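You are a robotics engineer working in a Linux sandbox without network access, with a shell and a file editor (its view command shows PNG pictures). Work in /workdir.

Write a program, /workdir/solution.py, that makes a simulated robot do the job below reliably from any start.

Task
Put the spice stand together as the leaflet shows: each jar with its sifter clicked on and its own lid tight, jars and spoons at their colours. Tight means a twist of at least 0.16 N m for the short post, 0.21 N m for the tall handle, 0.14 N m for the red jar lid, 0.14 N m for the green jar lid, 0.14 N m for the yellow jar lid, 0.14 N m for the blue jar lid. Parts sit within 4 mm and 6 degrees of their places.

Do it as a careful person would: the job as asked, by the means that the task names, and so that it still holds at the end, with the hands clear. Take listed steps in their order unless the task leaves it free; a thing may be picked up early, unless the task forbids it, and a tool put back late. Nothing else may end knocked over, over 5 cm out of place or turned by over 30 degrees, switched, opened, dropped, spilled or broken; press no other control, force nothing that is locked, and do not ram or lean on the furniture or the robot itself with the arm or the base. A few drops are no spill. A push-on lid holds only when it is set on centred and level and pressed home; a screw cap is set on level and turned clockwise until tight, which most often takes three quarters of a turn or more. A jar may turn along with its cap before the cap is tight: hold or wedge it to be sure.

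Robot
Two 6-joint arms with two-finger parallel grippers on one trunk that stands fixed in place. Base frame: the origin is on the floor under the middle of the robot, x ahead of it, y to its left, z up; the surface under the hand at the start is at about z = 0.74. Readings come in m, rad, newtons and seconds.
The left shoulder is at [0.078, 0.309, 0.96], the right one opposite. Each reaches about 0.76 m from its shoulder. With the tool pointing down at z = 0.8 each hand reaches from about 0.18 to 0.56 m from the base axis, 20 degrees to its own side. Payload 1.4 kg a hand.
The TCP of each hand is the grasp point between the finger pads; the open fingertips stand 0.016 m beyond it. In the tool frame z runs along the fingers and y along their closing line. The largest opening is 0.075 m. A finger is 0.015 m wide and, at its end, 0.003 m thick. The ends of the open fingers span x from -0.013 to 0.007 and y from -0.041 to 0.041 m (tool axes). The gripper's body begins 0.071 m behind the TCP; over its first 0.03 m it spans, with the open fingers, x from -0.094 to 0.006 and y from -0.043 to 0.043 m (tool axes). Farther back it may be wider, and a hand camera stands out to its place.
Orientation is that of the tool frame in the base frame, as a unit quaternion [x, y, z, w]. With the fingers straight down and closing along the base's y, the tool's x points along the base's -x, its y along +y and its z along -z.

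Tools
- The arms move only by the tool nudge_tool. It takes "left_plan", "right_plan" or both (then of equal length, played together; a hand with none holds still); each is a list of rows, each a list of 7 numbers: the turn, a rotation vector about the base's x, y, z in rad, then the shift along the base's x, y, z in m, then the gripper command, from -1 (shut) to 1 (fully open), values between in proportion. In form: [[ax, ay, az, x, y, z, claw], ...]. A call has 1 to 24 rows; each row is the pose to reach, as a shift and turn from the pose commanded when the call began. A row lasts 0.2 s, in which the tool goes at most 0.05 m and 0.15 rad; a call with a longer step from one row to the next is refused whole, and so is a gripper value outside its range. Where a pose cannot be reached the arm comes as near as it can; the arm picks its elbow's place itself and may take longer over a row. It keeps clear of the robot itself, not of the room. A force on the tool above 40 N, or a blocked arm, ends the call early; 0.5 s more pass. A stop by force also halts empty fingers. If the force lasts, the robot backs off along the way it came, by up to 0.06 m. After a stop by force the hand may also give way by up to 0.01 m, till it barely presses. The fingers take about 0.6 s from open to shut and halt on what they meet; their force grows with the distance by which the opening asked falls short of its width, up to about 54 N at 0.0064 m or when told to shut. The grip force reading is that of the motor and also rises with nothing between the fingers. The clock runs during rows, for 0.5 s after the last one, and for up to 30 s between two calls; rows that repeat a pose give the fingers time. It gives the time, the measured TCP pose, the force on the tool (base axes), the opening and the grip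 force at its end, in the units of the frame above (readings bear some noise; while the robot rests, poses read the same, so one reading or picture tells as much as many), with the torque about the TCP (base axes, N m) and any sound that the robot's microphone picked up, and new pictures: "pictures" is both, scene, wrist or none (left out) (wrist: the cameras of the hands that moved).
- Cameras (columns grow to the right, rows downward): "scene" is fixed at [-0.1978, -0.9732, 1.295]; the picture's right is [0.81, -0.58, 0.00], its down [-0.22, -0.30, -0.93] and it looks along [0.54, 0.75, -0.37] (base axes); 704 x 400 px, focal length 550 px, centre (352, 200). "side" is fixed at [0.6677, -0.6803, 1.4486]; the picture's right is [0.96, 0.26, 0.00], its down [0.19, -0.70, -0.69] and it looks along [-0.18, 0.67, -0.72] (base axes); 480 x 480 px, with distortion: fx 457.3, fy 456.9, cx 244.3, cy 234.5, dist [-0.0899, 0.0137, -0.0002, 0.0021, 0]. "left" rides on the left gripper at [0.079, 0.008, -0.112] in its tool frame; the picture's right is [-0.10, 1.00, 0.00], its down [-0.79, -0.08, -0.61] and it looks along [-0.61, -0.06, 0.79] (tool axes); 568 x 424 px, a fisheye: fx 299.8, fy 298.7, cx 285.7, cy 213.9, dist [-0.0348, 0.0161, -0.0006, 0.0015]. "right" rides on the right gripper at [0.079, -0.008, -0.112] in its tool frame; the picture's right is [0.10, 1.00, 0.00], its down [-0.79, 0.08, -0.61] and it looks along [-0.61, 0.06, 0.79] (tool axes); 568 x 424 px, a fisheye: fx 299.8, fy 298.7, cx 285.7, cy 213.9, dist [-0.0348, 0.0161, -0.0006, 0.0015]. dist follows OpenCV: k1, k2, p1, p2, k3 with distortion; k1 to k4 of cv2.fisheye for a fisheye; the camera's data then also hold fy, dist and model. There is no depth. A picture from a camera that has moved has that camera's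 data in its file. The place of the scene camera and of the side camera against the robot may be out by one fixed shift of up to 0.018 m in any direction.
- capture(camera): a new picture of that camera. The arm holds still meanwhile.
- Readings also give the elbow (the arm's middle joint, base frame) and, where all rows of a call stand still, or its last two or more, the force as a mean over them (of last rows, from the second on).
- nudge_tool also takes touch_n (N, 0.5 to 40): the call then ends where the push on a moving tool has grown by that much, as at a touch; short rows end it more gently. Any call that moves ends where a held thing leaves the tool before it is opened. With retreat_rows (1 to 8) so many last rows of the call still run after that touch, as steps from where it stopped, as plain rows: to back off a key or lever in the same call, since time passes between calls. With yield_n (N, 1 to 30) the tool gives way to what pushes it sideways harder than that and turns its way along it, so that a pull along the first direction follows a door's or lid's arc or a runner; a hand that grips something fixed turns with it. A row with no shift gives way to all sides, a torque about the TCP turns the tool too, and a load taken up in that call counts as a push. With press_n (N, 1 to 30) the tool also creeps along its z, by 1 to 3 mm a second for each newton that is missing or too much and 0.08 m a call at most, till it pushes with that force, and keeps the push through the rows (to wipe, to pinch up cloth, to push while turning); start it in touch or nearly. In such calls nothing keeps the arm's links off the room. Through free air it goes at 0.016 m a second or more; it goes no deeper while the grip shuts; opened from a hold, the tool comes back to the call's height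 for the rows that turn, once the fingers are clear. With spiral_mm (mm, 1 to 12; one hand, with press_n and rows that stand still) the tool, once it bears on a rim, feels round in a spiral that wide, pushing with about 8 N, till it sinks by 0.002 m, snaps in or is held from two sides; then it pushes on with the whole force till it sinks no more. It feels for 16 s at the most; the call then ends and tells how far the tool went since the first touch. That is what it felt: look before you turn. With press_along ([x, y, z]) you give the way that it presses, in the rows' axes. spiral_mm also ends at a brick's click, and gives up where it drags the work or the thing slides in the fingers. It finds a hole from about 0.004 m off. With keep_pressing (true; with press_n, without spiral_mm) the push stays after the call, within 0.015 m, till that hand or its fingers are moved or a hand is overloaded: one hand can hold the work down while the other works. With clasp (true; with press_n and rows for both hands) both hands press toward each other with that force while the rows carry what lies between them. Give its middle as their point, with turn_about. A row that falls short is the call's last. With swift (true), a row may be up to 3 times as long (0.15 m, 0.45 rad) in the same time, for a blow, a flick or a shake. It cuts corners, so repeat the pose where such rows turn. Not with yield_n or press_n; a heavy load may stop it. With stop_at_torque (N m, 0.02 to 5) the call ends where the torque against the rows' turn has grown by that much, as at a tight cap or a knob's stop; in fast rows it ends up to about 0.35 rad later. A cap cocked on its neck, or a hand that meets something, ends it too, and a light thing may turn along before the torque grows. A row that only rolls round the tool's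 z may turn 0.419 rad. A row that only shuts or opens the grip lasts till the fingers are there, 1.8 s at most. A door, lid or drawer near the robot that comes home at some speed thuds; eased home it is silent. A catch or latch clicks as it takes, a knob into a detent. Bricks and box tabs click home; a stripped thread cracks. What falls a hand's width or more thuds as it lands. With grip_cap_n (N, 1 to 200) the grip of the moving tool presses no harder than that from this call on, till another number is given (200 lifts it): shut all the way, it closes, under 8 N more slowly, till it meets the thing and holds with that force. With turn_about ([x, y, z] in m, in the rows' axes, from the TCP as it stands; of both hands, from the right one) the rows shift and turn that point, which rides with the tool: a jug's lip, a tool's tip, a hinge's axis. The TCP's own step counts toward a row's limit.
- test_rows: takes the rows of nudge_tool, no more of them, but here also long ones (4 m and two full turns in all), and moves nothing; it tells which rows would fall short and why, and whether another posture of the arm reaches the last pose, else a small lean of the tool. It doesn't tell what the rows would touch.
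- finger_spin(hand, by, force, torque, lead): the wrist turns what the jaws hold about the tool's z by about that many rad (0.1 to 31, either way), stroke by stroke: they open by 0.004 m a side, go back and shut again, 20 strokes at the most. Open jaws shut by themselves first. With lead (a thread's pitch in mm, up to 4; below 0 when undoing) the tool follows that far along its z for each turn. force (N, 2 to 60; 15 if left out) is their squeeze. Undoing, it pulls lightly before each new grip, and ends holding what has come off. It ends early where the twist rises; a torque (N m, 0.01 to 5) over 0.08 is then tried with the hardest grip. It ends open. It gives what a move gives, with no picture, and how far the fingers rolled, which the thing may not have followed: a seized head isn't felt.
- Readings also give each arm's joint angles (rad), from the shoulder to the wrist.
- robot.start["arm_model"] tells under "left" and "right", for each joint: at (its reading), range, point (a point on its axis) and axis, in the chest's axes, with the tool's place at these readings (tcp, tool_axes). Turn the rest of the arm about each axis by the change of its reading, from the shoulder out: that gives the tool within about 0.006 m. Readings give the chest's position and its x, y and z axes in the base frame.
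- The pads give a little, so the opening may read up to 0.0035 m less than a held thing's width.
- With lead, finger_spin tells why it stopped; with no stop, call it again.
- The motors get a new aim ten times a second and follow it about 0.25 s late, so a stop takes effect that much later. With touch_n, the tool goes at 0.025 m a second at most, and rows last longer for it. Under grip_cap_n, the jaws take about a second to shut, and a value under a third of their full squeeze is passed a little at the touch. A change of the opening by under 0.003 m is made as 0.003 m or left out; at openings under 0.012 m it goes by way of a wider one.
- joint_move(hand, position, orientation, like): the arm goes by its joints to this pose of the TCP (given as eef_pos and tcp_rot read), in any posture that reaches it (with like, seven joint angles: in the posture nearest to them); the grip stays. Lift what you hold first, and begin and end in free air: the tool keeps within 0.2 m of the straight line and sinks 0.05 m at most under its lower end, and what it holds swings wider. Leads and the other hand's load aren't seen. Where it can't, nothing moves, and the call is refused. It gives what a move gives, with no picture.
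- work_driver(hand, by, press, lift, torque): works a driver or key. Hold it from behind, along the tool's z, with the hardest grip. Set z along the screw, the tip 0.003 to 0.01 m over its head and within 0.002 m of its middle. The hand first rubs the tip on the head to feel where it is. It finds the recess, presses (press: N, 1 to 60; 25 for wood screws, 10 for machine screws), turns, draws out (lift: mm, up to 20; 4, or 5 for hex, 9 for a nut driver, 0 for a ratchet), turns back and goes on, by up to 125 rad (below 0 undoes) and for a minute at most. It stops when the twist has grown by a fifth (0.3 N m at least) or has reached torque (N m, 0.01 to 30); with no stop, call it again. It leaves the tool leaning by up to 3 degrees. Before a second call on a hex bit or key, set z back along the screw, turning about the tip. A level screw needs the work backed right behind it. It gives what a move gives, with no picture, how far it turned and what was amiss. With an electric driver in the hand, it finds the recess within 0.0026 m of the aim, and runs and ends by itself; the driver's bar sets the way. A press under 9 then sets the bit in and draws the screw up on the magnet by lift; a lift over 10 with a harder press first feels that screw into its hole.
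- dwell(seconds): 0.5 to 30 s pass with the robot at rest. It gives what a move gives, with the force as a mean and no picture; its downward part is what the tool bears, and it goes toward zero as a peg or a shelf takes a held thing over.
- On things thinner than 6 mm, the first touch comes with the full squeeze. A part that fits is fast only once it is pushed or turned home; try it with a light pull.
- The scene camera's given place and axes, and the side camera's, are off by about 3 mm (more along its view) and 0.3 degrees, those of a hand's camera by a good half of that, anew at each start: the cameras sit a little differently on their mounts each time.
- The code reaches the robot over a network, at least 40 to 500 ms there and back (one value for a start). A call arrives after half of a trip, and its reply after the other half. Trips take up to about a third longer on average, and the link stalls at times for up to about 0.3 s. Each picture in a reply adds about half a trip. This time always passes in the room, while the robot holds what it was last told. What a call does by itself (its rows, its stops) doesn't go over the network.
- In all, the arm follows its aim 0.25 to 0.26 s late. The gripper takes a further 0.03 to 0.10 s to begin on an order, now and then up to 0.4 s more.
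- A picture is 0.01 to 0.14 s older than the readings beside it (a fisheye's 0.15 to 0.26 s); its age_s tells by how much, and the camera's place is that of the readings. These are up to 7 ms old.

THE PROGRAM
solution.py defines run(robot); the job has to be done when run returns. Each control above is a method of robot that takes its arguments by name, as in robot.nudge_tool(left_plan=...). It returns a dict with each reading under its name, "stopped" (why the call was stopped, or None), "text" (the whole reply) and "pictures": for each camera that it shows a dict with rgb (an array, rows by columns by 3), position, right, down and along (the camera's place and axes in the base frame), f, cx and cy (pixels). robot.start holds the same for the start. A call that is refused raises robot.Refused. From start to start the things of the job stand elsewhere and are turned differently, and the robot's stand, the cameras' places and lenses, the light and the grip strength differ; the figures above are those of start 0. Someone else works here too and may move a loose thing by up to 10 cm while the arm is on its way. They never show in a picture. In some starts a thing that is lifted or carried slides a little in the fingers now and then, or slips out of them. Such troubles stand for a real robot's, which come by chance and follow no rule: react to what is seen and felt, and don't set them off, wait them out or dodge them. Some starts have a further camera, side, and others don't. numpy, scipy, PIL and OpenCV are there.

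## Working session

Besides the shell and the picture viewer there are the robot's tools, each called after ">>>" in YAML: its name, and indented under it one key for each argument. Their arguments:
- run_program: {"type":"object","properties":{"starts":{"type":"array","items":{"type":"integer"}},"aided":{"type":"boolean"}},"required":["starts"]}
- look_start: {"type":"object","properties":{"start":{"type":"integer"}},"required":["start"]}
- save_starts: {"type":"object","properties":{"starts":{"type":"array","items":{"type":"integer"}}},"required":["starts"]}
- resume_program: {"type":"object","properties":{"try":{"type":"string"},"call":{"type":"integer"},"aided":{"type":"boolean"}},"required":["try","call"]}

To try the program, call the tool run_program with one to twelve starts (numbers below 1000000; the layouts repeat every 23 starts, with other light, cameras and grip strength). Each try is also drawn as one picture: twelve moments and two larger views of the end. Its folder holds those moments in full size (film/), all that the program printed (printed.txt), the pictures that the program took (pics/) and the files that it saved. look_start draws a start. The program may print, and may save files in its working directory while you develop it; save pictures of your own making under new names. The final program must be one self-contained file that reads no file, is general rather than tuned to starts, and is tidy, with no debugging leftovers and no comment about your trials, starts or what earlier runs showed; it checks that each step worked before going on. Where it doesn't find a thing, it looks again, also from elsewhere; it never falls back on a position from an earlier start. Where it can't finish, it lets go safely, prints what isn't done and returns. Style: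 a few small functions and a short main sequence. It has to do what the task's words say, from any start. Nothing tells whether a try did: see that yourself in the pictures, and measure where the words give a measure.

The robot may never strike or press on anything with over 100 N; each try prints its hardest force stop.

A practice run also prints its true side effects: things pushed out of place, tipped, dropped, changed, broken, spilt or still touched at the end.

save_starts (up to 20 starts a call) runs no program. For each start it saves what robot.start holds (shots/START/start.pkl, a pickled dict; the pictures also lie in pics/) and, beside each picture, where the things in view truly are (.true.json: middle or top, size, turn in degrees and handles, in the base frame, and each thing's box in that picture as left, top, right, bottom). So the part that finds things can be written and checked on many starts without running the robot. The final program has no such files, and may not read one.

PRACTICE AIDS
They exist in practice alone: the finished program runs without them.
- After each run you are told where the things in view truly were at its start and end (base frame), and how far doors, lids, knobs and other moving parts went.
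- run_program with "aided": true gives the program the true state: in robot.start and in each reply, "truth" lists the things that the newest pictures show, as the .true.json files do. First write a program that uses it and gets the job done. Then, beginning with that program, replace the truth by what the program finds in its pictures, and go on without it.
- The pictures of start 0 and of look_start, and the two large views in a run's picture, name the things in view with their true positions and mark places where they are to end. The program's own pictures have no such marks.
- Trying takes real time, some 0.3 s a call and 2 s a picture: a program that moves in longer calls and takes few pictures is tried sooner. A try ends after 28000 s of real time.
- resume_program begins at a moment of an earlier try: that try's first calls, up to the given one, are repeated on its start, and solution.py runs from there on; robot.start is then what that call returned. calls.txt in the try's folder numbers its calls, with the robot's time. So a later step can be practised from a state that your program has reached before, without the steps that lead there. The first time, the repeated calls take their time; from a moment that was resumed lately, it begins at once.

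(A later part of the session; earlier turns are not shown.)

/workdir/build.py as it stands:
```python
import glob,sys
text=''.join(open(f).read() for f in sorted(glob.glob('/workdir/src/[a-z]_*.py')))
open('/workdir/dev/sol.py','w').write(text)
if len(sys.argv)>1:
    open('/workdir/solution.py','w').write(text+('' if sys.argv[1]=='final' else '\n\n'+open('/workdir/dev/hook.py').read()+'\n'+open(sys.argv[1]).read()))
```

```bash
cd /workdir && cat src/f_*; cat dev/hook.py
```

```text
# ---------------------------------------------------------------- planning

SHELF_FRONT, SHELF_TOP = 0.16, 0.86      # the robot's own stand
SKY = TABLE + JAR_TOP + 0.015            # over this height nothing that lies loose can be met
AROUND = (0, 15, 30, 42, 53, 65, 77, 90, 105, 120, 135)
GRIPS = {   # places along the axis as (height, radius, cost), the tool's tilts, depths of the pads, grip force
    "base": ([(23, 3.9, 0)], (0, 15, 30, 42), (12,), 50),
    "post": ([(12, 13.5, 0.3), (21, 13.5, 0), (30, 13.5, 0), (51, 3.9, 1.5)], AROUND, (15, 9, 3), 40),
    "handle": ([(7, 11, 1.5), (36, 7.4, 0.2), (46, 7.4, 0), (56, 7.3, 0), (84, 15, 0)], AROUND, (13, 8, 3), 40),
    "plate": ([(16, 9.7, 0)], (0, 12, 24, 36, 46), (11,), 45),
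    "jar": ([(64, 23, 0), (86, 18, 0.6)], (0, 12, 24, 35, 45, 55), (11, 6), 30),
    "sifter": ([(5, 18.5, 0)], (0, 10, 20, 30, 40), (13.5, 12), 25),
    "lid": ([(12, 22.9, 0)], (0, 10, 20, 30, 40, 48), (14, 11, 8), 35),
    "spoon": ([(58, 5.25, 0)], (48, 55, 62, 69, 76, 90), (13, 11), 30),
    "press": ([(8.7, 0, 0)], (0, 10, 20, 30, 40), (16, 17, 18, 19), 40)}
SPINS = about(Z, circle(24))
PLAY = 5 * MM        # the least room beside each open finger
Grips = namedtuple("Grips", "tools widths costs points")
Move = namedtuple("Move", "arm part grip tool goal")
Stroke = namedtuple("Stroke", "arm tool width span cost")
Fit = namedtuple("Fit", "mouth rest push")      # heights over its seat where a part enters and where it is let go
FITS = {"post": Fit(12 * MM, 5 * MM, 2), "plate": Fit(20 * MM, 0, 0.5), "handle": Fit(12 * MM, 5 * MM, 2),
        "jar": Fit(48 * MM, 0, 1.5), "sifter": Fit(6 * MM, 1.5 * MM, 1.5), "lid": Fit(18.7 * MM, 5.5 * MM, 1.5),
        "spoon": Fit(62 * MM, 15 * MM, 0.3)}


@cache
def grips(kind, colour, use=None):
    """The ways to hold a part: tool poses in its frame, by grip and by spin about the gripped axis."""
    part, (places, tilts, depths, _) = Part(kind, colour), GRIPS[use or kind]
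    part.parent = namedtuple("Origin", "pose")(np.eye(4))
    rows = []
    for centre in SOCKETS.values() if kind == "plate" else [np.zeros(3)]:
        for height, radius, cost in places:
            for tilt in sorted({*tilts, *(-t for t in tilts)}):
                for depth in depths:
                    point = centre + height * MM * Z
                    tools = shift(point) @ SPINS @ tool_pose(np.zeros(3), 0, tilt * DEG) @ shift(-depth * MM * Z)
                    balls = hand_balls(0, 2 * radius * MM)
                    gap = (part.distance(apply(tools, balls[:, :3])) - balls[:, 3]).min(1)
                    costs = np.where(gap > -0.4 * MM, cost + 0.004 * depth ** 2, np.inf)
                    if np.isfinite(costs).any():
                        rows.append((tools, 2 * radius * MM, costs, point))
    return Grips(*map(np.array, zip(*rows)))


def patch(parts):
    """The borders of the piece of table on which these parts lie."""
    points = np.vstack([apply(part.pose, part.shape.skin) for part in parts])[:, :2].astype(np.float32)
    return ConvexHull(cv2.approxPolyDP(cv2.convexHull(points), 0.004, True)[:, 0]).equations


def outside(borders, points):
    return points[..., :2] @ borders[:, :2].T + borders[:, 2]


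class Planner:
    """Finds holds, free spots and ways that keep the arms clear of everything. Only the patch of table
    within the hull is known to be free."""

    def __init__(self, scene):
        self.scene, self.hull, self.taboo = scene, np.array([[0, 0, -1.0]]), []
        self.random, self.whim = np.random.default_rng(0), 0

    def fixed_gap(self, arm, centres, radii):
        """How far balls keep from the table, from what may stand around the patch, and from the robot."""
        height, beyond = centres[..., 2] - self.scene.table.pose[2, 3], outside(self.hull, centres) - 0.025
        slope = (height[..., None] - 1.7 * beyond) / 2
        around = np.where(self.hull[:, 0] > 0.35, slope, np.maximum(slope, height[..., None] - 0.045)).min(-1)
        shelf = np.maximum(centres[..., 0] - SHELF_FRONT, centres[..., 2] - SHELF_TOP) - 0.005
        other = norm(centres - [0.22, -0.34 * arm.side, 1.08]) - 0.14
        return (np.min([np.where(beyond.max(-1) > 0, around, 1), height, shelf, other], 0) - radii).min(-1)

    @staticmethod
    def part_gaps(parts, centres, radii):
        """How far balls keep from each of the parts, up to 25 mm."""
        gaps = np.full((*centres.shape[:-2], len(parts)), 0.025)
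        low, high = centres.min(-2) - 0.07, centres.max(-2) + 0.07
        for k, part in enumerate(parts):
            close = ((low < part.middle + part.reach) & (high > part.middle - part.reach)).all(-1)
            points = centres[close]
            near = norm(points - part.middle) < part.reach + radii + 0.025
            gap = np.full(near.shape, np.inf)
            gap[near] = part.distance(points[near])
            gaps[close, k] = np.minimum((gap - radii).min(-1), 0.025)
        return gaps

    @staticmethod
    def balls(arm, q, opening):
        """Centres and radii of the arm and its load."""
        centres, radii = arm_balls(arm.side, q, opening)
        if not arm.load:
            return centres, radii
        skin = apply(fk(arm.side, q) @ arm.load.local, arm.load.shape.skin)
        return np.concatenate([centres, skin], -2), np.r_[radii, np.zeros(skin.shape[-2])]

    def gap(self, arm, q, opening):
        """How far the arm and its load keep from everything."""
        centres, radii = self.balls(arm, q, opening)
        gaps = self.part_gaps([part for part in self.scene.known if part is not arm.load], centres, radii)
        return np.minimum(self.fixed_gap(arm, centres, radii), gaps.min(-1, initial=1))

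    def depth(self, arm, q):
        """How far the arm or its load reaches down under the SKY."""
        centres, radii = self.balls(arm, q, OPEN)
        return np.maximum(SKY - (centres[..., 2] - radii).min(-1), 0)

    def shortfall(self, arm, tools, widths):
        """How far back from these tool poses the hand has to stay for its open fingers to clear the table."""
        tips = hand_balls(arm.side, widths + 2 * PLAY)[..., np.r_[0:3, len(FINGER):len(FINGER) + 3], :]
        low = (apply(tools, tips[..., :3])[..., 2] - tips[..., 3]).min(-1) - self.scene.table.pose[2, 3]
        return np.maximum(1 * MM - low, 0) / np.maximum(-tools[..., 2, 2], 0.2)

    def rate(self, arm, part, tools, widths, rise, clearing=5):
        """The cost of having the hand on a part at these tool poses, and which loose parts are in the way."""
        ways = np.stack([tools, tools @ shift(-0.025 * Z), tools @ shift(-0.06 * Z), shift(rise * Z) @ tools], 1)
        q, spare = ik(arm.side, ways)
        others = [other for other in self.scene.known if other is not part]
        costs, blocked = np.full(len(tools), np.inf), np.zeros((len(tools), len(others)), bool)
        ok = np.flatnonzero(spare.min(1) > 0.07)
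        shut = self.fixed_gap(arm, *arm_balls(arm.side, q[ok, 0], widths[ok]))
        ok = ok[shut > -0.3 * MM]
        centres, radii = arm_balls(arm.side, q[ok], widths[ok, None] + 2 * PLAY)
        body = slice(2 * len(FINGER), None)
        fixed = self.fixed_gap(arm, centres[..., body, :], radii[body]).min(1)
        gaps = self.part_gaps(others, centres, radii).min(1)
        loose = np.array([not other.seated and other.kind not in ("base", "plate") for other in others])
        blocked[ok] = (gaps < 0.5 * MM) & loose
        least = np.minimum(fixed, np.where(blocked[ok], 1, gaps).min(1))
        costs[ok] = (np.where(least > 0.5 * MM, 0, np.inf) + np.maximum(1 - least / 0.008, 0) ** 2
                     + np.where(blocked[ok], clearing, 0).sum(1) + 6 * np.maximum(0.3 - spare[ok].min(1), 0)
                     + 0.8 * (1 + tools[ok, 2, 2]) + 3 * tools[ok, 2, 1] ** 2
                     + (self.shortfall(arm, tools[ok], widths[ok]) / (3 * MM)) ** 2)
        return costs, [[others[k] for k in np.flatnonzero(row)] for row in blocked]

    def holds(self, part, pose, rise=0.03, clearing=5, use=None):
        """The cost of each arm, grip and spin on a part at this pose."""
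        ways = grips(part.kind, part.colour, use)
        own = ways.costs
        if part.spins(pose) and part.parent is not part.holder:
            own = np.broadcast_to(own.min(1, keepdims=True), own.shape)
        costs = np.full((2, *own.shape), np.inf)
        grip, spin = np.nonzero(np.isfinite(own))
        for k, arm in enumerate(self.scene.arms):
            tools = pose @ ways.tools[grip, spin]
            costs[k, grip, spin] = self.rate(arm, part, tools, ways.widths[grip], rise, clearing)[0]
        others = [other for other in self.scene.known if other is not part]
        skin = apply(pose, part.shape.skin)
        crowding = 1 - self.part_gaps(others, skin[None], np.zeros(len(skin))).min() / 0.025
        return costs + own / 2 + crowding + self.whim * self.random.random((2, len(own), 1))

    def stroke(self, part, use=None, spans=range(2, 16)):
        """The hold that best works a seated part, and the clockwise angle by which it can turn it at a time."""
        ways = grips(part.kind, part.colour, use)
        costs = self.holds(part, part.pose, 0.005, np.inf, use) + 8 * (1 + ways.tools[..., 2, 2])
        costs[:, ways.widths < ways.widths.max()] = np.inf
        worst = np.maximum.accumulate([np.roll(costs, step, 2) for step in range(16)])
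        total = np.array([worst[span] + 20 / max(span, 1) for span in spans])
        span, arm, grip, spin = np.unravel_index(total.argmin(), total.shape)
        return Stroke(self.scene.arms[arm], ways.tools[grip, spin], ways.widths[grip], spans[span] * 15 * DEG, total.min())

    def facings(self):
        """The turns of the plate on its post that best let the hands work at all lids and sockets."""
        model = Planner(Scene(self.scene.arms))
        scene, model.hull, costs = model.scene, self.hull, {}
        scene.put(scene.base, self.scene.post.pose @ inv(scene.post.seat), self.scene.table, np.zeros(6))
        for yaw in circle(24)[:6]:
            scene.plate.seat = shift(POST_TOP * Z) @ about(Z, yaw)
            for part in sum(scene.steps[:-1], []):
                scene.put(part, part.place, part.holder, np.zeros(6))
            works = [model.stroke(lid).cost for lid in scene.lids]
            works += [2 * model.holds(s, s.place @ shift(FITS["spoon"].rest * Z), 0.06, np.inf).min() for s in scene.spoons]
            costs[yaw] = np.minimum(works, 50).sum()
        return [yaw + circle(4) for yaw in sorted(costs, key=costs.get)]

    def spots(self, part, avoid, count=5):
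        """Poses in which a part could wait on the table."""
        points = GRID[::3, ::3].reshape(-1, 3) + self.scene.table.pose[2, 3] * Z
        size = part.reach if part.long else part.radius
        points = points[outside(self.hull, points).max(-1) < -0.7 * size]
        room = np.full(len(points), 0.06 + size)
        for other in self.scene.known:
            if other is not part:
                room = np.minimum(room, other.distance(points + np.clip(other.middle[2] - points[0, 2], 0, 1) * Z))
        for centre, radius in [*avoid, *self.taboo]:
            room = np.minimum(room, norm((points - centre)[:, :2]) - radius)
        reach = np.min([norm((points - shoulder(side))[:, :2]) for side in (1, -1)], 0)
        merit = np.where(room > size + 0.006, room - 0.4 * np.maximum(np.abs(reach - 0.4) - 0.06, 0), -1)
        poses = []
        while merit.max() > -1 and count:
            point, count = points[merit.argmax()], count - 1
            merit[norm(points - point) < 0.06] = -1
            if part.kind != "spoon":
                poses.append(self.scene.table.spot(point) @ part.rest(False))
            if part.long:
                poses += [self.scene.table.spot(point, yaw) @ part.rest(True) for yaw in circle(6) + 0.2 * count]
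        return poses

    def route(self, part, goals, rise, avoid):
        """The cheapest chain of picks and set-downs that brings a part to one of the goals."""
        def node(pose, rise=0.03):
            costs = self.holds(part, pose, rise)
            best = np.broadcast_to(costs.min(2, keepdims=True), costs.shape)
            return pose, costs, best if part.spins(pose) else costs

        def cost(chain):
            return sum(3 + (a[1] + b[2]).min() for a, b in zip(chain, chain[1:]))

        def cheapest(chains):
            return min(chains, key=cost)

        first, ends = node(part.pose), [node(goal, rise) for goal in goals]
        chain = cheapest([[first, end] for end in ends])
        if cost(chain) > 6.5 + first[1].min() + min(end[1].min() for end in ends):
            stops = [node(pose) for pose in self.spots(part, avoid)]
            tails = [cheapest([[stop, end] for end in ends]) for stop in stops]
            tails += [cheapest([[stop, *tail] for tail in tails]) for stop in stops]
            chain = cheapest([chain] + [[first, *tail] for tail in tails])
        if not np.isfinite(cost(chain)):
            return []
        moves, ways = [], grips(part.kind, part.colour)
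        for a, b in zip(chain, chain[1:]):
            arm, grip, spin = np.unravel_index((a[1] + b[2]).argmin(), a[1].shape)
            last = b[1][arm, grip].argmin() if b[1] is not b[2] else spin
            moves.append((Move(self.scene.arms[arm], part, grip, ways.tools[grip, spin], b[0]),
                          np.stack([a[0] @ ways.tools[grip, spin], b[0] @ ways.tools[grip, last]])))
        return moves

    def clearing(self, blocker, avoid, depth):
        """The next move that takes a part out of the way."""
        spots = self.spots(blocker, avoid, 3 if blocker.lying else 6)
        return self.next_move(blocker, spots, 0.03, avoid, depth + 1) if spots and depth < 2 else None

    def next_move(self, part, goals, rise, avoid=(), depth=0):
        """The first move on a part's way to one of the goals: its own, or that of a part in the way."""
        base = self.scene.base
        avoid = [*avoid, (base.middle, base.radius + 0.015)]
        moves, blockers = self.route(part, goals, rise, avoid), []
        for move, tools in moves:
            width = grips(part.kind, part.colour).widths[move.grip]
            blockers += sum(self.rate(move.arm, part, tools, np.full(2, width), rise)[1], [])
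            centres, radii = arm_balls(move.arm.side, ik(move.arm.side, np.vstack([tools, tools @ shift(-0.06 * Z)]))[0], OPEN)
            avoid += [(c, r) for row in centres for c, r in zip(row, radii) if c[2] - r < TABLE + JAR_TOP + 0.01]
            avoid.append((apply(move.goal, part.height / 2 * Z), part.reach))
        if blockers:
            return self.clearing(blockers[0], avoid, depth)
        return moves[0][0] if moves else None

    def vantages(self, part, count):
        """Arms and tool poses that show a part closely, each from another side."""
        yaw, pitch, roll, back = (a.ravel() for a in np.meshgrid(
            [-0.6, 0, 0.6], [0, 0.35, 0.7, 1.0], [-1.6, -0.8, 0, 0.8, 1.6], [0.09, 0.12, 0.15, 0.19, 0.23]))
        options = []
        for arm in self.scene.arms:
            heading = np.arctan2(*(part.middle - shoulder(arm.side))[1::-1])
            tools = tool_pose(part.middle, heading + yaw, pitch, roll) @ shift(np.outer(-back, Z))
            q, spare = ik(arm.side, tools)
            q = q[spare > 0.12]
            for tool in fk(arm.side, q[(self.gap(arm, q, OPEN) > 0.02) & (self.depth(arm, q) == 0)]):
                eye = apply(tool, np.array([0.079, 0, -0.112]))
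                covered = hidden(apply(part.pose, part.shape.skin), eye, self.scene.rods(but=part)).mean()
                options.append([norm(eye - part.middle) / 0.08 + 6 * covered, unit(eye - part.middle), arm, tool])
        chosen = []
        while options and len(chosen) < count:
            _, sight, *place = min(options, key=lambda option: option[0])
            chosen.append(place)
            for option in options:
                option[0] += 4 * max(option[1] @ sight, 0) ** 2
        return chosen

    def descent(self, arm, tool):
        """Heights over a pose from which to look on the way down: first from the SKY, then from the pose."""
        rises = np.arange(0.02, self.depth(arm, ik(arm.side, tool)[0]) + 0.015, 0.01)
        q, spare = ik(arm.side, shift(np.outer(rises, Z)) @ tool)
        clear = self.gap(arm, q, arm.gap if arm.load else arm.opening) > 0.008
        return [*rises[(spare > 0.07) & clear][-1:], 0]

    def way(self, arm, end):
        """Joint readings that lead over everything to those at the end, and keep a jar upright."""
        offset = arm.true(end) - end

        def solve(poses):
            low, high = LIMITS.T + [[0.06], [-0.06]]
            return np.clip(ik(arm.side, poses)[0], low + [0, 0, 0.3, 0, 0, 0], high)

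        def leg(a, b):
            rows = int(stride(fk(arm.side, a), fk(arm.side, b)) / (0.55 if arm.load else 0.72) + 1)
            path = np.linspace(a, b, 2 * rows + 1)
            if arm.load and arm.load.kind == "jar":
                tools = fk(arm.side, path[1:-1])
                up = (fk(arm.side, path[1:-1] + offset) @ arm.load.local)[:, :3, 2]
                path[1:-1] = solve(frame(turn(np.cross(up, Z)) @ tools[:, :3, :3], tools[:, :3, 3]))
            return path

        def slack(path):
            gaps, poses = self.gap(arm, path + offset, arm.gap if arm.load else arm.opening), fk(arm.side, path)
            gone = 0.006 * np.r_[0, np.cumsum(stride(poses[:-1], poses[1:]))]
            return (gaps - np.minimum(0.018, np.minimum(gaps[0] + gone, gaps[-1] + gone[-1] - gone) - 0.002)).min()

        best, most = None, -0.008
        A, B = fk(arm.side, arm.q), fk(arm.side, end)
        across = stride(shift((B - A)[2, 3] * Z) @ A, B) > 1
        ups, downs = (np.array([0, 0.03, 0.06, 0.1, 0.15]) + across * self.depth(arm, q + offset) for q in (arm.q, end))
        for via in ([], [solve(tool_pose([0.33, 0.2 * arm.side, 1.04], -0.35 * arm.side, 0.3))]):
            for up, down in sorted(((a, b) for a in ups for b in downs), key=sum):
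                corners = [arm.q] + [solve(shift(up * Z) @ A)] * int(up > 0) + via
                corners += [solve(shift(down * Z) @ B)] * int(down > 0) + [end]
                legs = [leg(a, b) for a, b in zip(corners, corners[1:])]
                if (spare := slack(np.vstack(legs))) > most:
                    best, most = np.vstack([path[::2] for path in legs])[1:], spare
                if spare >= 0:
                    return best
        if best is None:
            raise Trouble(f"no free way for the {arm.hand} arm")
        return best
"""development only: logging, overlays, checkpoints"""
import os,pickle,time,sys
import sol
from sol import *
cv2.setNumThreads(1)
np.set_printoptions(precision=1,suppress=True,linewidth=200)
class Counted:
    def __init__(s,robot,n=0): s._r=robot; s.Refused=robot.Refused; s.start=robot.start; s.n=n; s.last=robot.start; s.truth=robot.start.get('truth'); s.t=robot.start['time_s']
    def __getattr__(s,name):
        if name.startswith('_'): raise AttributeError(name)
        def call(**kw):
            t0=time.time(); r=getattr(s._r,name)(**kw); CLOCK['pic' if r.get('pictures') else 'move']+=time.time()-t0; s.n+=1; s.last=r; s.t=r.get('time_s',s.t)
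            if r.get('truth') and r.get('pictures'): s.truth=r['truth']
            extra=[l for l in r['text'].split('\n') if l and not l.startswith(('left_','right_','chest','time_s','left j','right j')) and 'picture' not in l and 'stops so far' not in l and 'camera' not in l]
            if extra or r['stopped']: log('  robot:',r['stopped'] or '',*[l[:200] for l in extra if l not in str(r['stopped'])])
            return r
        return call
ROBOT=None; CLOCK={'pic':0,'move':0}; T0=time.time()
def clock(): return 'real %.0f cpu %.0f pics %.0f moves %.0f'%(time.time()-T0,time.process_time(),CLOCK['pic'],CLOCK['move'])
def log(*a): print(f'[{ROBOT.n} {ROBOT.t:.0f}s]',*a,flush=True)
def overlay(sc,v,sup,zoom=1.5):
    im=cv2.resize(v.rgb[...,::-1],None,fx=zoom,fy=zoom,interpolation=cv2.INTER_CUBIC)
    for p in sup:
        o=Outline(v,p,p.pose,sc.rods(but=p))
        if not len(o): continue
        off,f=o.edges()
        for u,g in zip(o.pixels,f&(abs(off)<1.3)): cv2.circle(im,tuple(((u+.5)*zoom*8-4).astype(int).tolist()),7,(255,255,0) if g else (255,0,255),-1,shift=3)
        cv2.putText(im,'%.2f'%sup[p],tuple((o.pixels.mean(0)*zoom).astype(int).tolist()),0,.4,(0,0,0),1)
    return im
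_absorb=Scene.absorb
def absorb(self,view,first=None):
    before=first.pose if first is not None and first.found else None
    sup=_absorb(self,view,first); os.makedirs('v',exist_ok=True)
    if first is not None or VERBOSE:
        im=overlay(self,view,sup); cv2.putText(im,f'{ROBOT.n} {first.name if first else ""}',(5,20),0,.7,(0,0,255),2)
        cv2.imwrite(f'v/{ROBOT.n:04d}.jpg',im,[1,85])
        if first is not None: log('  look',first.name,'%.2f'%sup.get(first,-1),'moved',(first.pose-before)[:3,3]*1e3,'%.1fdeg'%np.degrees(np.arccos(min(1,first.pose[:3,2]@before[:3,2]))),'low:',*[f'{p.name} {s:.2f}' for p,s in sup.items() if s<.5 and p is not first])
    return sup
VERBOSE=False
Scene.absorb=absorb
def checkpoint(cell,tag):
    rb=cell.robot; cell.robot=None
    keep=[(a.robot,a.reply) for a in cell.arms]
    for a in cell.arms: a.robot=a.reply=None
    pickle.dump((cell,ROBOT.n),open(f'ck_{tag}.pkl','wb'))
    for a,(r,p) in zip(cell.arms,keep): a.robot,a.reply=r,p
    cell.robot=rb
def begin(robot,ck=None):
    global ROBOT
    if ck:
        cell,n=pickle.load(open(f'/workdir/runs/{ck}.pkl','rb')); ROBOT=Counted(robot,n)
        for a in cell.arms: a.robot=ROBOT; a.read(robot.start)
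        cell.__class__=Job; cell.robot=ROBOT; cell.suspects=set()
        for p in cell.scene.all: p.shape=Shape(p.kind,p.colour)
        return cell
    ROBOT=Counted(robot); return Job(ROBOT)
def truth(name):
    return [t for t in (ROBOT.truth or []) if name in t['name']]
def describe(m):
    g=grips(m.part.kind,m.part.colour); T=m.part.pose@m.tool
    return '%s %s h%.0f tilt%.0f pitch%.0f incl%.0f -> %s %s'%(m.arm.hand[0],m.part.name,g.points[m.grip][2]*1e3,np.degrees(np.arccos(-m.tool[2,2]))*np.sign(m.tool[2,0]),np.degrees(np.arccos(-T[2,2])),np.degrees(np.arcsin(abs(T[2,1]))),'up' if m.goal[2,2]>.7 else 'lying',m.goal[:2,3].round(2).tolist())
def exerted(arm,at,moved=0):
    """force and torque about the point at, from the joints' deflection"""
    w=np.linalg.solve(screws(arm.side,arm.q).T,STIFFNESS*(arm.aim-arm.q-arm.bias-DRAG*moved))
    return w[3:],w[:3]-np.cross(at,w[3:])
def rel(arm,seat):
    D=inv(seat)@arm.load.pose; return 'at %s tilt %.1f'%(D[:3,3]*1e3,np.degrees(np.arccos(min(1,D[2,2]))))
_settle=Arm.settle
def settle(self,pose,point=np.zeros(3),**kw):
    n=ROBOT.n; _settle(self,pose,point,**kw); log('  settle',ROBOT.n-n,(apply(self.pose,point)-apply(pose,point))*1e3,'bias',self.bias*1e3,'spare %.2f'%ik(self.side,pose)[1])
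Arm.settle=settle
def rims(sc,v,p):
    """median miss (mm, outward) of each rim and flank of a part"""
    o=Outline(v,p,p.pose,sc.rods(but=p),400); off,f=o.edges(5.); J=np.einsum('mi,mij->mj',o.normal,o.slope)[:,3:]; mm=off/norm(J)*1e3
    flank=abs(o.rows[:,5])>.5; key=np.c_[norm(o.rows[:,:2])*1e3,np.where(flank,-1,o.rows[:,2]*1e3),np.where(flank,np.sign(o.normal[:,0]),np.where(abs(J[:,2])>.4*norm(J),np.sign(J[:,2]),0))].round()
    return ' | '.join('r%d z%d %+d: %.1f (%d/%d)'%(*k,np.median(mm[m&f]) if (m&f).any() else 9,(m&f).sum(),m.sum()) for k in np.unique(key,axis=0) for m in [(key==k).all(1)] if m.sum()>2)
def orbit(c,arm,p,views):
    for yaw,pitch,roll,d in views:
        h=np.arctan2(*(p.middle-shoulder(arm.side))[1::-1])+yaw; T=tool_pose(p.middle,h,pitch,roll)@shift(-d*Z)
        if ik(arm.side,T)[1]<.05: log('no',yaw,pitch,roll); continue
        c.travel(arm,T); v=arm.picture(); c.scene.absorb(v,p); print('   ',rims(c.scene,v,p))
_push=Arm.push
def push(self,poses,force,*a,**kw):
    why=_push(self,poses,force,*a,**kw); T=poses[-1]; pt=self.load.local[:3,3] if self.load else np.zeros(3)
    if self.load: log('  push at',(inv(self.load.place)@self.load.pose)[:3,3]*1e3,'F',self.reply[self.hand+'_force'])
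    else: log('  push',np.atleast_2d(force)[-1].round(0),'off',(apply(self.pose,pt)-apply(T,pt))*1e3,'rot',np.degrees(rotvec(self.pose@inv(T))),'F',self.reply[self.hand+'_force'],'Mz %.2f'%self.reply[self.hand+'_moment'][2],'axis %.2f'%self.moment(apply(self.pose,a[0] if a else pt)))
    return why
Arm.push=push
def brief(*names):
    return ' '.join('%s %s z%s yaw %s tilt %s;'%(t['name'],t['centre'][:2],t['foot_top_z'],t['yaw'],t['tilt']) for n in names for t in truth(n))
_find=Scene.find
def find(self,part,views,area,lying):
    e,pose=_find(self,part,views,area,lying); m=apply(pose,part.height/2*Z)
    if part.kind in('post','handle') or part.parent or e<.35: log('  find',part.name,'%.2f'%e,m[:2].round(3).tolist(),'axis %.0f'%np.degrees(np.arctan2(pose[1,2],pose[0,2])) if lying else 'up',len(views))
    return e,pose
Scene.find=find

_next=Job.next_move
def next_move(self,part):
    m,last=_next(self,part); log('MOVE',describe(m),'last' if last else ''); return m,last
Job.next_move=next_move
_stroke=Planner.stroke
def stroke(self,part,*a):
    s=_stroke(self,part,*a)
    if part.seated: log('STROKE',part.name,s.arm.hand,'span %.0f tilt %.0f cost %.1f'%(np.degrees(s.span),np.degrees(np.arccos(min(1,-s.tool[2,2]))),s.cost))
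    return s
Planner.stroke=stroke
_mount=Job.mount
def mount(self,part):
    log('MOUNT',part.name,clock())
    if CHECK: checkpoint(self,'%04d'%ROBOT.n)
    try: _mount(self,part)
    except (Trouble,self.robot.Refused) as e: log('TROUBLE',e); raise
    log('DONE',part.name)
Job.mount=mount
CHECK=True
_jaws=Arm.jaws
def jaws(self,opening,force=None):
    _jaws(self,opening,force)
    if opening==0: log('  grip %.1f F %.0f'%(self.gap*1e3,self.reply[self.hand+'_grasp_force']))
Arm.jaws=jaws
_search=Cell.search
def search(self):
    log('SEARCH'); _search(self); log('  lost:',[p.name for p in self.scene.all if not p.found])
Cell.search=search
_confirm=Fitter.confirm
def confirm(self,arm,part,height=0):
    try: _confirm(self,arm,part,height)
    finally:
        m=inv(part.seat)@part.local; log('CONFIRM',part.name,m[:3,3]*1e3,'tilt %.1f'%np.degrees(np.arccos(min(1,m[2,2]))))
Fitter.confirm=confirm
def whole(robot,ck=None,stop=99):
    """the job, from a checkpoint on; gives up after so many troubles"""
    job=begin(robot,ck)
    _attempt=Job.attempt
    if not ck: job.attempt(job.survey); log('SURVEY',[p.name for p in job.scene.all if not p.found],clock())
    for step in job.scene.steps:
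        waiting=[part for part in step if job.ready(part) and not part.done]
        while waiting:
            waiting.sort(key=job.ease); part=waiting.pop(0)
            job.attempt(job.mount,part)
            if not part.done: log('GAVE UP',part.name); return
    job.attempt(job.park); log('END',clock())

import builtins,io
_out=[]
def quiet(fn):
    """keeps the log in log.txt, so that the tool's reply stays short"""
    def run(robot):
        f=open('log.txt','w'); old=sys.stdout; sys.stdout=f
        try: fn(robot)
        finally: sys.stdout=old; f.close(); print(*[l[:110] for l in open('log.txt') if 'TROUBLE' in l or 'GAVE' in l or 'END' in l][-12:],sep='')
    return run
```

```bash
cd /workdir && cat src/c_* src/d_*
```

```text
# ---------------------------------------------------------------- pictures

def soft(x):
    return np.clip(np.maximum(0.5 + x, 0.15 + 0.1 * x), 0, 1)


def shade_maps(rgb):
    """How well each pixel fits each of the SHADES, from 0 to 255."""
    r, g, b = cv2.split(np.log(cv2.GaussianBlur(rgb.astype(np.float32), (0, 0), 0.8) + 8))
    warm, deep, lit = r - g, g - b, soft((np.maximum(np.maximum(r, g), b) - 3.7) / 0.4)
    maps = [soft((0.11 - warm) / 0.1) * soft((deep - 0.3) / 0.15),
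            soft((deep - 2.5 * warm - 0.25) / 0.3) * soft((warm - 0.06) / 0.1),
            soft((-0.15 - deep) / 0.25),
            soft((warm - 0.62) / 0.2),
            soft((0.17 - np.abs(warm)) / 0.1) * soft((0.28 - np.abs(deep)) / 0.15),
            soft((0.2 - np.abs(warm - 0.34)) / 0.08) * soft((deep - 0.33) / 0.15) * soft((0.6 - deep + 2.5 * warm) / 0.3),
            np.ones_like(lit)]
    steel = np.maximum(soft((0.5 - deep) / 0.2), 1 - lit)
    return (np.dstack([shade * lit for shade in maps] + [steel]) * 255).astype(np.uint8)


def lab(rgb):
    return cv2.cvtColor(rgb.astype(np.float32) / 255, cv2.COLOR_RGB2Lab) * np.float32([0.7, 1, 1])


def edge_maps(rgb):
    """Edge direction as a vector of the doubled angle, less the grain around it: one coarse map and one fine."""
    picture = cv2.GaussianBlur(lab(rgb), (0, 0), 0.8)
    gx, gy = (cv2.Sobel(picture, cv2.CV_32F, dx, 1 - dx, scale=1 / 8) for dx in (1, 0))
    edges = np.dstack([(gx * gx - gy * gy).sum(2), 2 * (gx * gy).sum(2)])
    edges *= 127 / (norm(edges)[..., None] + 3.0)
    edges = np.clip(edges - cv2.blur(edges, (41, 41)), -127, 127)
    return [cv2.GaussianBlur(edges, (0, 0), blur).astype(np.int8) for blur in (2.5, 0.7)]


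def hidden(points, eye, rods):
    """Which points have one of the cylinders between them and the eye."""
    reach = norm(eye - points)[:, None]
    sight = (eye - points) / reach
    offset = points[:, None] - rods[:, :3]
    along, climb = (offset * rods[:, 3:6]).sum(-1), sight @ rods[:, 3:6].T + 1e-9
    enter, leave = np.sort([(0.4 * MM - along) / climb, (rods[:, 6] - 0.4 * MM - along) / climb], axis=0)
    enter, leave = np.maximum(enter, 0), np.minimum(leave, reach)
    slope = (offset * sight[:, None]).sum(-1) - along * climb
    t = np.clip(-slope / (1 - climb ** 2 + 1e-9), enter, leave)
    miss = (offset ** 2).sum(-1) - along ** 2 + 2 * t * slope + t * t * (1 - climb ** 2)
    return ((leave > enter) & (miss < np.maximum(rods[:, 8] - 0.5 * MM, 0) ** 2)).any(1)


class View:
    """A picture of a hand's camera, with the arm as it stood."""

    def __init__(self, arm, picture):
        self.arm, self.q, self.lean, self.gap = arm, arm.q, arm.lean, arm.gap
        axes = Rotation.from_matrix(np.transpose([picture[k] for k in ("right", "down", "along")])).as_matrix()
        self.mount = inv(fk(arm.side, self.q)) @ frame(axes, picture["position"])
        self.focal = np.array([picture["f"], picture["fy"]])
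        self.centre = np.array([picture["cx"], picture["cy"]]) - 0.5
        self.lens = [*picture["dist"][::-1], 1]
        self.rgb = picture["rgb"]
        self.size = np.array(self.rgb.shape[1::-1])
        self.shades, self.edges = shade_maps(self.rgb), edge_maps(self.rgb)
        self.place()

    def place(self):
        """Puts the camera where the arm's present calibration has it."""
        self.tool = fk(self.arm.side, self.q + self.arm.slack(self.q, self.lean) @ self.arm.error[:24])
        self.pose = self.tool @ self.mount @ twist(self.arm.error[24:])

    def pixels(self, points):
        seen = (points - self.pose[:3, 3]) @ self.pose[:3, :3]
        r = norm(seen[..., :2]) + 1e-12
        angle = np.minimum(np.arctan2(r, seen[..., 2]), 1.5)
        return seen[..., :2] * (angle * np.polyval(self.lens, angle ** 2) / r)[..., None] * self.focal + self.centre

    def rays(self, pixels):
        flat, angles = (pixels - self.centre) / self.focal, np.linspace(0, 1.5, 300)
        angle = np.interp(norm(flat), angles * np.polyval(self.lens, angles ** 2), angles)
        return np.c_[unit(flat) * np.sin(angle)[:, None], np.cos(angle)]

    def shows(self, points, rods=()):
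        """Which points lie in the picture with neither the hand nor one of the cylinders in front."""
        pixels, eye = self.pixels(points), self.pose[:3, 3]
        ok = ((pixels > 6) & (pixels < self.size - 7)).all(-1) & (norm((pixels - self.centre) / self.focal) < 0.97)
        balls = hand_balls(self.arm.side, self.gap)[:-7]
        centres, sight = apply(self.tool, balls[:, :3]) - eye, points[ok] - eye
        along = np.minimum(unit(sight) @ centres.T, norm(sight)[:, None])
        miss = (centres ** 2).sum(1) - 2 * along * (unit(sight) @ centres.T) + along ** 2
        ok[ok] = ~(miss < (balls[:, 3] * 1.15 + 1.5 * MM) ** 2).any(1)
        if len(rods) and ok.any():
            ok[ok] = ~hidden(points[ok], eye, rods)
        return ok


class Outline:
    """The edge points of a part, at a supposed pose, as one view would show them."""

    def __init__(self, view, part, pose, others, most=110):
        rows = part.shape.outline(apply(inv(pose), view.pose[:3, 3]))
        shown = view.shows(apply(pose, rows[:, :3]), np.vstack([part.rods(pose), others]))
        self.view, self.share = view, shown.mean()
        rows = rows[shown]
        rows = rows[np.linspace(0, len(rows) - 1, min(most, len(rows))).astype(int)]
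        self.rows, points = rows, apply(pose, rows[:, :3])
        self.pixels, self.shade = view.pixels(points), rows[:, 9].astype(int)
        moves = np.stack([view.pixels(points + 1e-5 * axis) - self.pixels for axis in pose[:3, :3].T], -1) * 1e5
        tangent, inward = (np.einsum("mij,mj->mi", moves, rows[:, k:k + 3]) for k in (3, 6))
        normal = unit(tangent[:, ::-1] * [1, -1])
        self.normal = normal * -np.sign((normal * inward).sum(1))[:, None]
        self.slope = np.concatenate([np.cross(rows[:, None, :3], moves), moves], -1)

    def __len__(self):
        return len(self.pixels)

    def match(self, steps, level):
        """For each small motion of the part and each point, the evidence of an edge with the right shade inside."""
        def index(pixels):
            at = np.clip(pixels + 0.5, 0, self.view.size - 1).astype(int)
            return at[..., 1], at[..., 0]
        pixels = self.pixels + (steps @ self.slope.reshape(-1, 6).T).reshape(len(steps), -1, 2)
        nx, ny = self.normal.T
        edge = self.view.edges[level][index(pixels)]
        inside = self.view.shades[(*index(pixels - (3, 2.2)[level] * self.normal), self.shade)]
        along = edge[..., 0] * (nx * nx - ny * ny) + edge[..., 1] * (2 * nx * ny)
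        return (along + 15) * inside / (142 * 255)

    def edges(self, reach=3.0):
        """How far out each edge truly lies (pixels), and which of them were found."""
        steps = np.arange(-reach - 1, reach + 1.1, 0.5)
        grid = (self.pixels[:, None] + self.normal[:, None] * steps[:, None]).astype(np.float32)
        cut = lab(np.clip(cv2.remap(self.view.rgb.astype(np.float32), grid, None, cv2.INTER_CUBIC), 0, 255))
        cut = cv2.GaussianBlur(cut, (7, 1), 1.2)
        rise = norm(cut[:, 2:] - cut[:, :-2])
        before, peak, after = rise[:, :-2], rise[:, 1:-1], rise[:, 2:]
        at = np.clip(grid[:, 2:-2] - 2.2 * self.normal[:, None] + 0.5, 0, self.view.size - 1).astype(int)
        shade = self.view.shades[at[..., 1], at[..., 0], self.shade[:, None]]
        good = (peak >= before) & (peak >= after) & (peak > 1.0) & (shade > 10)
        best = (good * np.sqrt(peak * (shade + 30.0)) * np.exp(-(steps[2:-2] / reach) ** 2)).argmax(1)
        a, b, c, found = (x[np.arange(len(best)), best] for x in (before, peak, after, good))
        return steps[2:-2][best] + 0.25 * (a - c) / np.minimum(a - 2 * b + c, -1e-6), found


def best_step(outlines, spread, tries=500):
    """The small motion, among those that the covariance allows, that best lays the outlines on the edges."""
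    values, vectors = np.linalg.eigh(spread)
    root = vectors * np.sqrt(np.maximum(values, 0))
    total = sum(map(len, outlines))
    swing = np.sqrt(sum(((o.slope @ root) ** 2).sum((0, 1)) for o in outlines) / total) + 1e-6
    random, best = np.random.default_rng(0), np.zeros((1, 6))
    for level, pixels, count, keep in ((0, 99, tries, 8), (0, 3, 150, 6), (1, 1.5, 150, 4), (1, 0.6, 100, 1)):
        if level or swing.max() > 2.5:
            noise = random.normal(size=(count, 6)) * np.minimum(pixels / swing, 1.3 if pixels == 99 else 0.7)
            best = np.vstack([best, best[np.arange(count) % len(best)] + noise])
            score = sum(o.match(best @ root.T, level).sum(1) for o in outlines)
            best = best[np.argsort(0.006 * total * (best ** 2).sum(1) - score)[:keep]]
    return root @ best[0]


# ---------------------------------------------------------------- what the robot knows

DEG = np.pi / 180
ARM_SPREAD = np.r_[np.array([0.5, 0.7, 0.7, 1.3, 1.4, 3]) * DEG,      # joint offsets
                   np.array([0, 1, 1, 5, 5, 0]) * DEG,                # sag per metre of lever
                   np.array([0.15, 0.1, 0.1, 0.15, 0.2, 0.3]) * DEG,  # backlash
                   np.array([0.1, 0.1, 0.1, 0.2, 0.2, 0.25]) * DEG,   # what differs from posture to posture
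                   np.full(3, 0.25 * DEG), np.full(3, 1.5 * MM)]      # the camera on its mount
CLUES = {"base": [("white", 45, BASE_TOP * Z, 3)],      # shade, size of its patch, where it is on the part, tries
         "plate": [("blue", 22, HOLES["blue"] + PLATE_TOP * Z, 6)],
         "lid": [(None, 14, 20 * MM * Z, 4)],
         "sifter": [("white", 11, 9 * MM * Z, 6)],
         "jar": [(None, 16, 55 * MM * Z, 4)],
         "spoon": [(None, 12, 65 * MM * Z, 4)],
         "handle": [("wood", 14, 48 * MM * Z, 8)],
         "post": [("wood", 11, 25 * MM * Z, 4), ("white", 5, 50 * MM * Z, 5)]}
GRID = np.stack(np.meshgrid(np.arange(0.1, 0.9, 0.004), np.arange(-0.6, 0.6, 0.004), [0], indexing="ij"), -1)[:, :, 0]


def sigma(tilt, yaw, slide, height):
    return np.array([tilt * DEG, tilt * DEG, yaw * DEG, slide * MM, slide * MM, height * MM])


class Table:
    parent, slot = None, slice(0, 6)

    def __init__(self):
        self.local = shift([0.5, 0, TABLE])

    @property
    def pose(self):
        return self.local

    def spot(self, xy, yaw=0.0):
        """The pose on the table top under this point."""
        return self.pose @ shift([*(xy[:2] - self.pose[:2, 3]), 0]) @ about(Z, yaw)


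class Scene:
    """The arms' calibration and the poses of all parts, kept by one Kalman filter."""

    def __init__(self, arms):
        self.arms, self.table = arms, Table()
        self.base, self.plate, self.post, self.handle = (Part(k) for k in ("base", "plate", "post", "handle"))
        self.jars, self.lids, self.spoons = ([Part(k, c) for c in COLOURS] for k in ("jar", "lid", "spoon"))
        self.sifters = [Part("sifter") for _ in COLOURS]
        self.all = [self.base, self.plate, *self.lids, *self.jars, *self.spoons, *self.sifters, self.handle, self.post]
        self.steps = [[self.post], [self.plate], [self.handle], self.jars, self.sifters, self.lids, self.spoons]
        seats = [(self.post, self.base, BASE_TOP * Z), (self.plate, self.post, POST_TOP * Z),
                 (self.handle, self.post, (POST_TOP + PLATE_TOP) * Z)]
        for c, jar, sifter, lid, spoon in zip(COLOURS, *self.steps[3:]):
            seats += [(jar, self.plate, HOLES[c] - POST_TOP * Z), (spoon, self.plate, SOCKETS[c] - POST_TOP * Z),
                      (sifter, jar, SIFTER_FOOT * Z), (lid, jar, LID_FOOT * Z)]
        for part, holder, place in seats:
            part.holder, part.seat = holder, shift(place)
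        for k, arm in enumerate(arms):
            arm.slot = slice(6 + 30 * k, 36 + 30 * k)
        for k, part in enumerate(self.all):
            part.slot = slice(66 + 6 * k, 72 + 6 * k)
        self.spread = np.diag(np.r_[sigma(0.05, 1, 10, 2), ARM_SPREAD, ARM_SPREAD, np.zeros(6 * len(self.all))] ** 2)

    @property
    def known(self):
        return [part for part in self.all if part.found]

    def put(self, part, pose, parent, doubt, at=None):
        """Says where a part is and what it rests on or is held by."""
        part.parent, part.local, part.lost = parent, inv(parent.pose) @ pose, False
        self.spread[part.slot] = self.spread[:, part.slot] = 0
        self.loosen(part, doubt, at)

    def loosen(self, part, doubt, at=None):
        """Allows for a motion of the part, given in the frame at."""
        root = adjoint(inv(part.pose) @ (shift(part.middle) if at is None else at)) * doubt
        self.spread[part.slot, part.slot] += root @ root.T

    def influence(self, thing):
        """How the filter's state moves a part or a hand, in the base frame."""
        S = np.zeros((6, len(self.spread)))
        if thing in self.arms:
            S[:, thing.slot][:, :24] = screws(thing.side, thing.q) @ thing.slack(thing.q, thing.lean)
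        elif thing:
            S = self.influence(thing.parent)
            S[:, thing.slot] = adjoint(thing.pose)
        return S

    def seen_from(self, view, part):
        """How the filter's state moves a part against the camera, in the part's frame."""
        S, arm = self.influence(part), view.arm
        S[:, arm.slot] -= np.c_[screws(arm.side, view.q) @ arm.slack(view.q, view.lean), adjoint(view.pose)]
        S = adjoint(inv(part.pose)) @ S
        S[2] *= not part.round
        return S

    def correct(self, H, miss, noise):
        gain = np.linalg.solve(H @ self.spread @ H.T + noise, H @ self.spread).T
        step = gain @ miss
        self.spread -= gain @ H @ self.spread
        self.spread = (self.spread + self.spread.T) / 2
        for arm in self.arms:
            arm.error = arm.error + step[arm.slot]
        for thing in self.known + [self.table]:
            thing.local = thing.local @ twist(step[thing.slot])

    def rods(self, but=None):
        return np.vstack([np.zeros((0, 9))] + [part.rods() for part in self.known if part is not but])

    def measure(self, view, part):
        """Fits one part to a picture. Gives the share of its edges that were found, or None if that tells nothing."""
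        S, others = self.seen_from(view, part), self.rods(but=part)
        spread, step = S @ self.spread @ S.T, np.zeros(6)
        for narrow in (1, 0.2, 0):
            outline = Outline(view, part, part.pose @ twist(step), others)
            if len(outline) < 14:
                return None
            if narrow:
                step = step + best_step([outline], spread * narrow)
        offset, found = outline.edges()
        J = np.einsum("mi,mij->mj", outline.normal, outline.slope)
        miss, sight = offset + J @ step, apply(inv(part.pose), view.pose[:3, 3])
        scale = view.focal[0] / norm(sight) * MM
        shared = np.c_[np.full(len(J), 0.3 + 0.12 * scale), 0.25 * outline.normal, 0.003 * J[:, 3:] @ sight,
                       J @ adjoint(shift(part.height / 2 * Z)) * sigma(0.25, 0.2, 0.12, 0.12)]
        model, trust = J @ spread @ J.T + shared @ shared.T, found * 1.0
        for width in (2.0, 1.2, 0.9, 0.9):
            noise = (0.6 + 0.15 * scale) ** 2 / (trust + 1e-6)
            left = noise * np.linalg.solve(model + np.diag(noise), miss)
            trust = found / (1 + (left / width / (0.8 + 0.15 * scale)) ** 2) ** 2
        support = (trust > 0.3).mean()
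        if support >= 0.5:
            self.correct(J @ S, miss, shared @ shared.T + np.diag(noise))
            view.place()
        elif outline.share < 0.4:
            return None
        return support

    def absorb(self, view, first=None):
        """Takes in all that a picture shows. Gives, for each part in sight, the share of its edges found."""
        arm = view.arm
        fade, local = arm.fade(view.q), np.arange(arm.slot.start + 18, arm.slot.start + 24)
        self.spread[local] *= fade
        self.spread[:, local] *= fade
        self.spread[local, local] += ARM_SPREAD[18:24] ** 2 * (1.1 - fade ** 2)
        arm.error[18:24] *= fade
        arm.seen_at = view.q
        view.place()
        support = {}
        for part in sorted(self.known, key=lambda p: (p.kind in ("post", "handle", "jar"), p is first)):
            if norm(part.middle - view.pose[:3, 3]) < 0.5:
                share = self.measure(view, part)
                if share is not None:
                    support[part] = share
        return support

    def calibrate(self, views):
        """Finds the joints' offsets from spots that several pictures show alike."""
        sift, features, pairs = cv2.SIFT_create(500, contrastThreshold=0.03), [], []
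        for view in views:
            grey = cv2.cvtColor(view.rgb, cv2.COLOR_RGB2GRAY)
            bright = cv2.erode((cv2.blur(grey, (7, 7)) > 60).astype(np.uint8), np.ones((5, 5)))
            bright[int(0.75 * len(grey)):] = 0
            spots, looks = sift.detectAndCompute(grey, bright)
            if len(spots) > 10:
                rays = view.rays(np.array([s.pt for s in spots]) - 0.25)
                pairs += [(views.index(view), k, *rays[a.queryIdx], *others[a.trainIdx])
                          for k, others, their in features for a, b in cv2.BFMatcher().knnMatch(looks, their, 2)
                          if a.distance < 0.7 * b.distance]
                features.append((views.index(view), rays, looks))
        pairs = np.array(pairs)
        scale = np.tile(ARM_SPREAD * (np.arange(30) // 6 != 3), 2)
        free = np.flatnonzero(scale)

        def misses(x):
            for arm, error in zip(self.arms, (np.eye(60)[:, free] @ x * scale).reshape(2, 30)):
                arm.error = error
            for view in views:
                view.place()
            A, B = np.array([view.pose for view in views])[pairs[:, :2].T.astype(int)]
            a, b = (np.einsum("nij,nj->ni", T[:, :3, :3], pairs[:, k:k + 3]) for T, k in ((A, 2), (B, 5)))
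            line = unit(A[:, :3, 3] - B[:, :3, 3])
            return (np.cross(a, b) * line).sum(1) / np.hypot(norm(np.cross(line, a)), norm(np.cross(line, b)))

        x = np.zeros(len(free))
        for width in (0.06, 0.03, 0.015, 0.008, 0.005, 0.004):
            miss = misses(x)
            J = np.transpose([(misses(x + 0.01 * step) - miss) * 100 for step in np.eye(len(x))])
            weight = 1 / (1 + (miss / width) ** 2) ** 2
            weight *= 60 / weight.sum() / 0.003 ** 2
            spread = np.linalg.inv(J.T * weight @ J + np.eye(len(x)))
            x = x - spread @ (J.T * weight @ miss + x)
        misses(x)
        self.spread[np.ix_(free + 6, free + 6)] = spread * np.outer(scale[free], scale[free])

    def clues(self, part, views, area, shade, size, height, count):
        """The likeliest places for a patch of this shade, in a top view made from all pictures."""
        points = GRID + height * Z
        total, seen = np.zeros((2, *GRID.shape[:2]), np.float32)
        for view in views:
            picture = view.shades[..., SHADES.index(shade)].astype(np.float32) / 255
            if shade == "wood":
                picture = cv2.erode(picture, np.ones((5, 5))) * norm(view.edges[1].astype(np.float32)) / 127
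            free = (view.shades[..., SHADES.index("lit")] > 200).astype(np.uint8)
            free[int(0.62 * len(free)):] = 0
            for other in self.known:
                if other is not part:
                    hull = cv2.convexHull(view.pixels(apply(other.pose, other.shape.skin)).astype(np.int32))
                    cv2.fillConvexPoly(free, hull, 0)
            pixels = view.pixels(points).astype(np.float32)
            free = cv2.remap(cv2.erode(free, np.ones((7, 7))), pixels, None, cv2.INTER_NEAREST)
            weight = (norm(points - view.pose[:3, 3]) / 0.3) ** -3 * free
            total += weight * cv2.remap(picture, pixels, None, cv2.INTER_LINEAR)
            seen += weight
        top = total / (seen + 0.1)
        heat = cv2.GaussianBlur(top, (0, 0), size / 4) - (0.8 + 1 / size) * cv2.GaussianBlur(top, (0, 0), size / 1.8)
        heat[~area], places = -1, []
        for _ in range(count):
            places.append(points.reshape(-1, 3)[heat.argmax()])
            heat[norm(points - places[-1]) < max(2.2 * size, 25) * MM] = -1
        return places

    def rate(self, part, pose, views, doubt):
        """Moves a supposed pose onto the edges of several pictures. Gives the evidence, which has to come
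        from all sides of the part, and the better pose."""
        others = self.rods(but=part)
        outlines = [o for o in (Outline(view, part, pose, others, 40) for view in views) if len(o) > 8]
        if not outlines:
            return 0.0, pose
        root = adjoint(inv(pose) @ shift(apply(pose, part.height / 2 * Z))) * doubt
        root[2] *= not part.round
        step = best_step(outlines, root @ root.T)
        evidence = np.concatenate([o.match(step[None], 1)[0] for o in outlines])
        rows = np.vstack([o.rows for o in outlines])
        sides = (rows[:, 1] > 0) + 2 * np.minimum(rows[:, 2] / part.height * 3, 2).astype(int) * (pose[2, 2] < 0.7)
        counts = np.bincount(sides)
        means = np.maximum(np.bincount(sides, evidence) + 0.3, 0.3) / (counts + 4)
        return np.exp(np.average(np.log(means), weights=np.minimum(counts, 12))), pose @ twist(step)

    def find(self, part, views, area, lying):
        """Searches the pictures for a loose part within an area of the GRID. Gives the evidence for it."""
        rest = shift(12 * MM * Z * (part.kind == "plate")) @ part.rest(lying)
        yaws = circle(12 if lying or not part.round else 1)
        found = []
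        for shade, size, mark, count in CLUES[part.kind]:
            mark = apply(rest, mark)
            height = self.table.pose[2, 3] + mark[2]
            for place in self.clues(part, views, area, shade or part.colour, size, height, count):
                near = sorted((v for v in views if v.shows(place[None] + 0.01 * Z, self.rods(but=part))[0]),
                              key=lambda v: norm(v.pose[:3, 3] - place))[:5]
                slide = 18 if part.kind in ("spoon", "handle") else min(size, 13)
                for yaw in yaws:
                    pose = self.table.spot(place, yaw) @ shift(mark * [-1, -1, 0]) @ rest
                    found.append((*self.rate(part, pose, near[:3], sigma(0, 10, slide, 0)), near))
        for doubt, keep in ((sigma(0, 6, 6, 0), 16), (sigma(0, 3, 2, 0), 8), (sigma(0, 1, 1, 0), 3)):
            doubt = doubt + sigma(3, 0, 0, 2) * (part.kind == "plate")
            found = sorted(found, key=lambda f: -f[0])[:keep]
            found = [(*self.rate(part, self.settled(part, pose), near, doubt), near) for _, pose, near in found]
        evidence, pose, _ = max(found, key=lambda f: f[0])
        return evidence, self.settled(part, pose)

    def settled(self, part, pose):
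        """The nearest pose in which a loose part rests on the table."""
        if part.kind == "plate":
            return pose
        axis = pose[:3, 2]
        spot = self.table.spot(apply(pose, part.height / 2 * Z), np.arctan2(-axis[1], -axis[0]))
        return spot @ part.rest(axis[2] < 0.7)
```

```bash
cd /workdir && python3 build.py && cat solution.py && df -h . | tail -1 && du -sh runs && free -m
```

```text
import sys; sys.path.insert(0,'/workdir/dev')
from hook import *
run=quiet(whole)
/dev/vda        252G  3.4G   78G   5% /
1.2G	runs
               total        used        free      shared  buff/cache   available
Mem:            3984         245        3827          13          70        3738
Swap:              0           0           0
```

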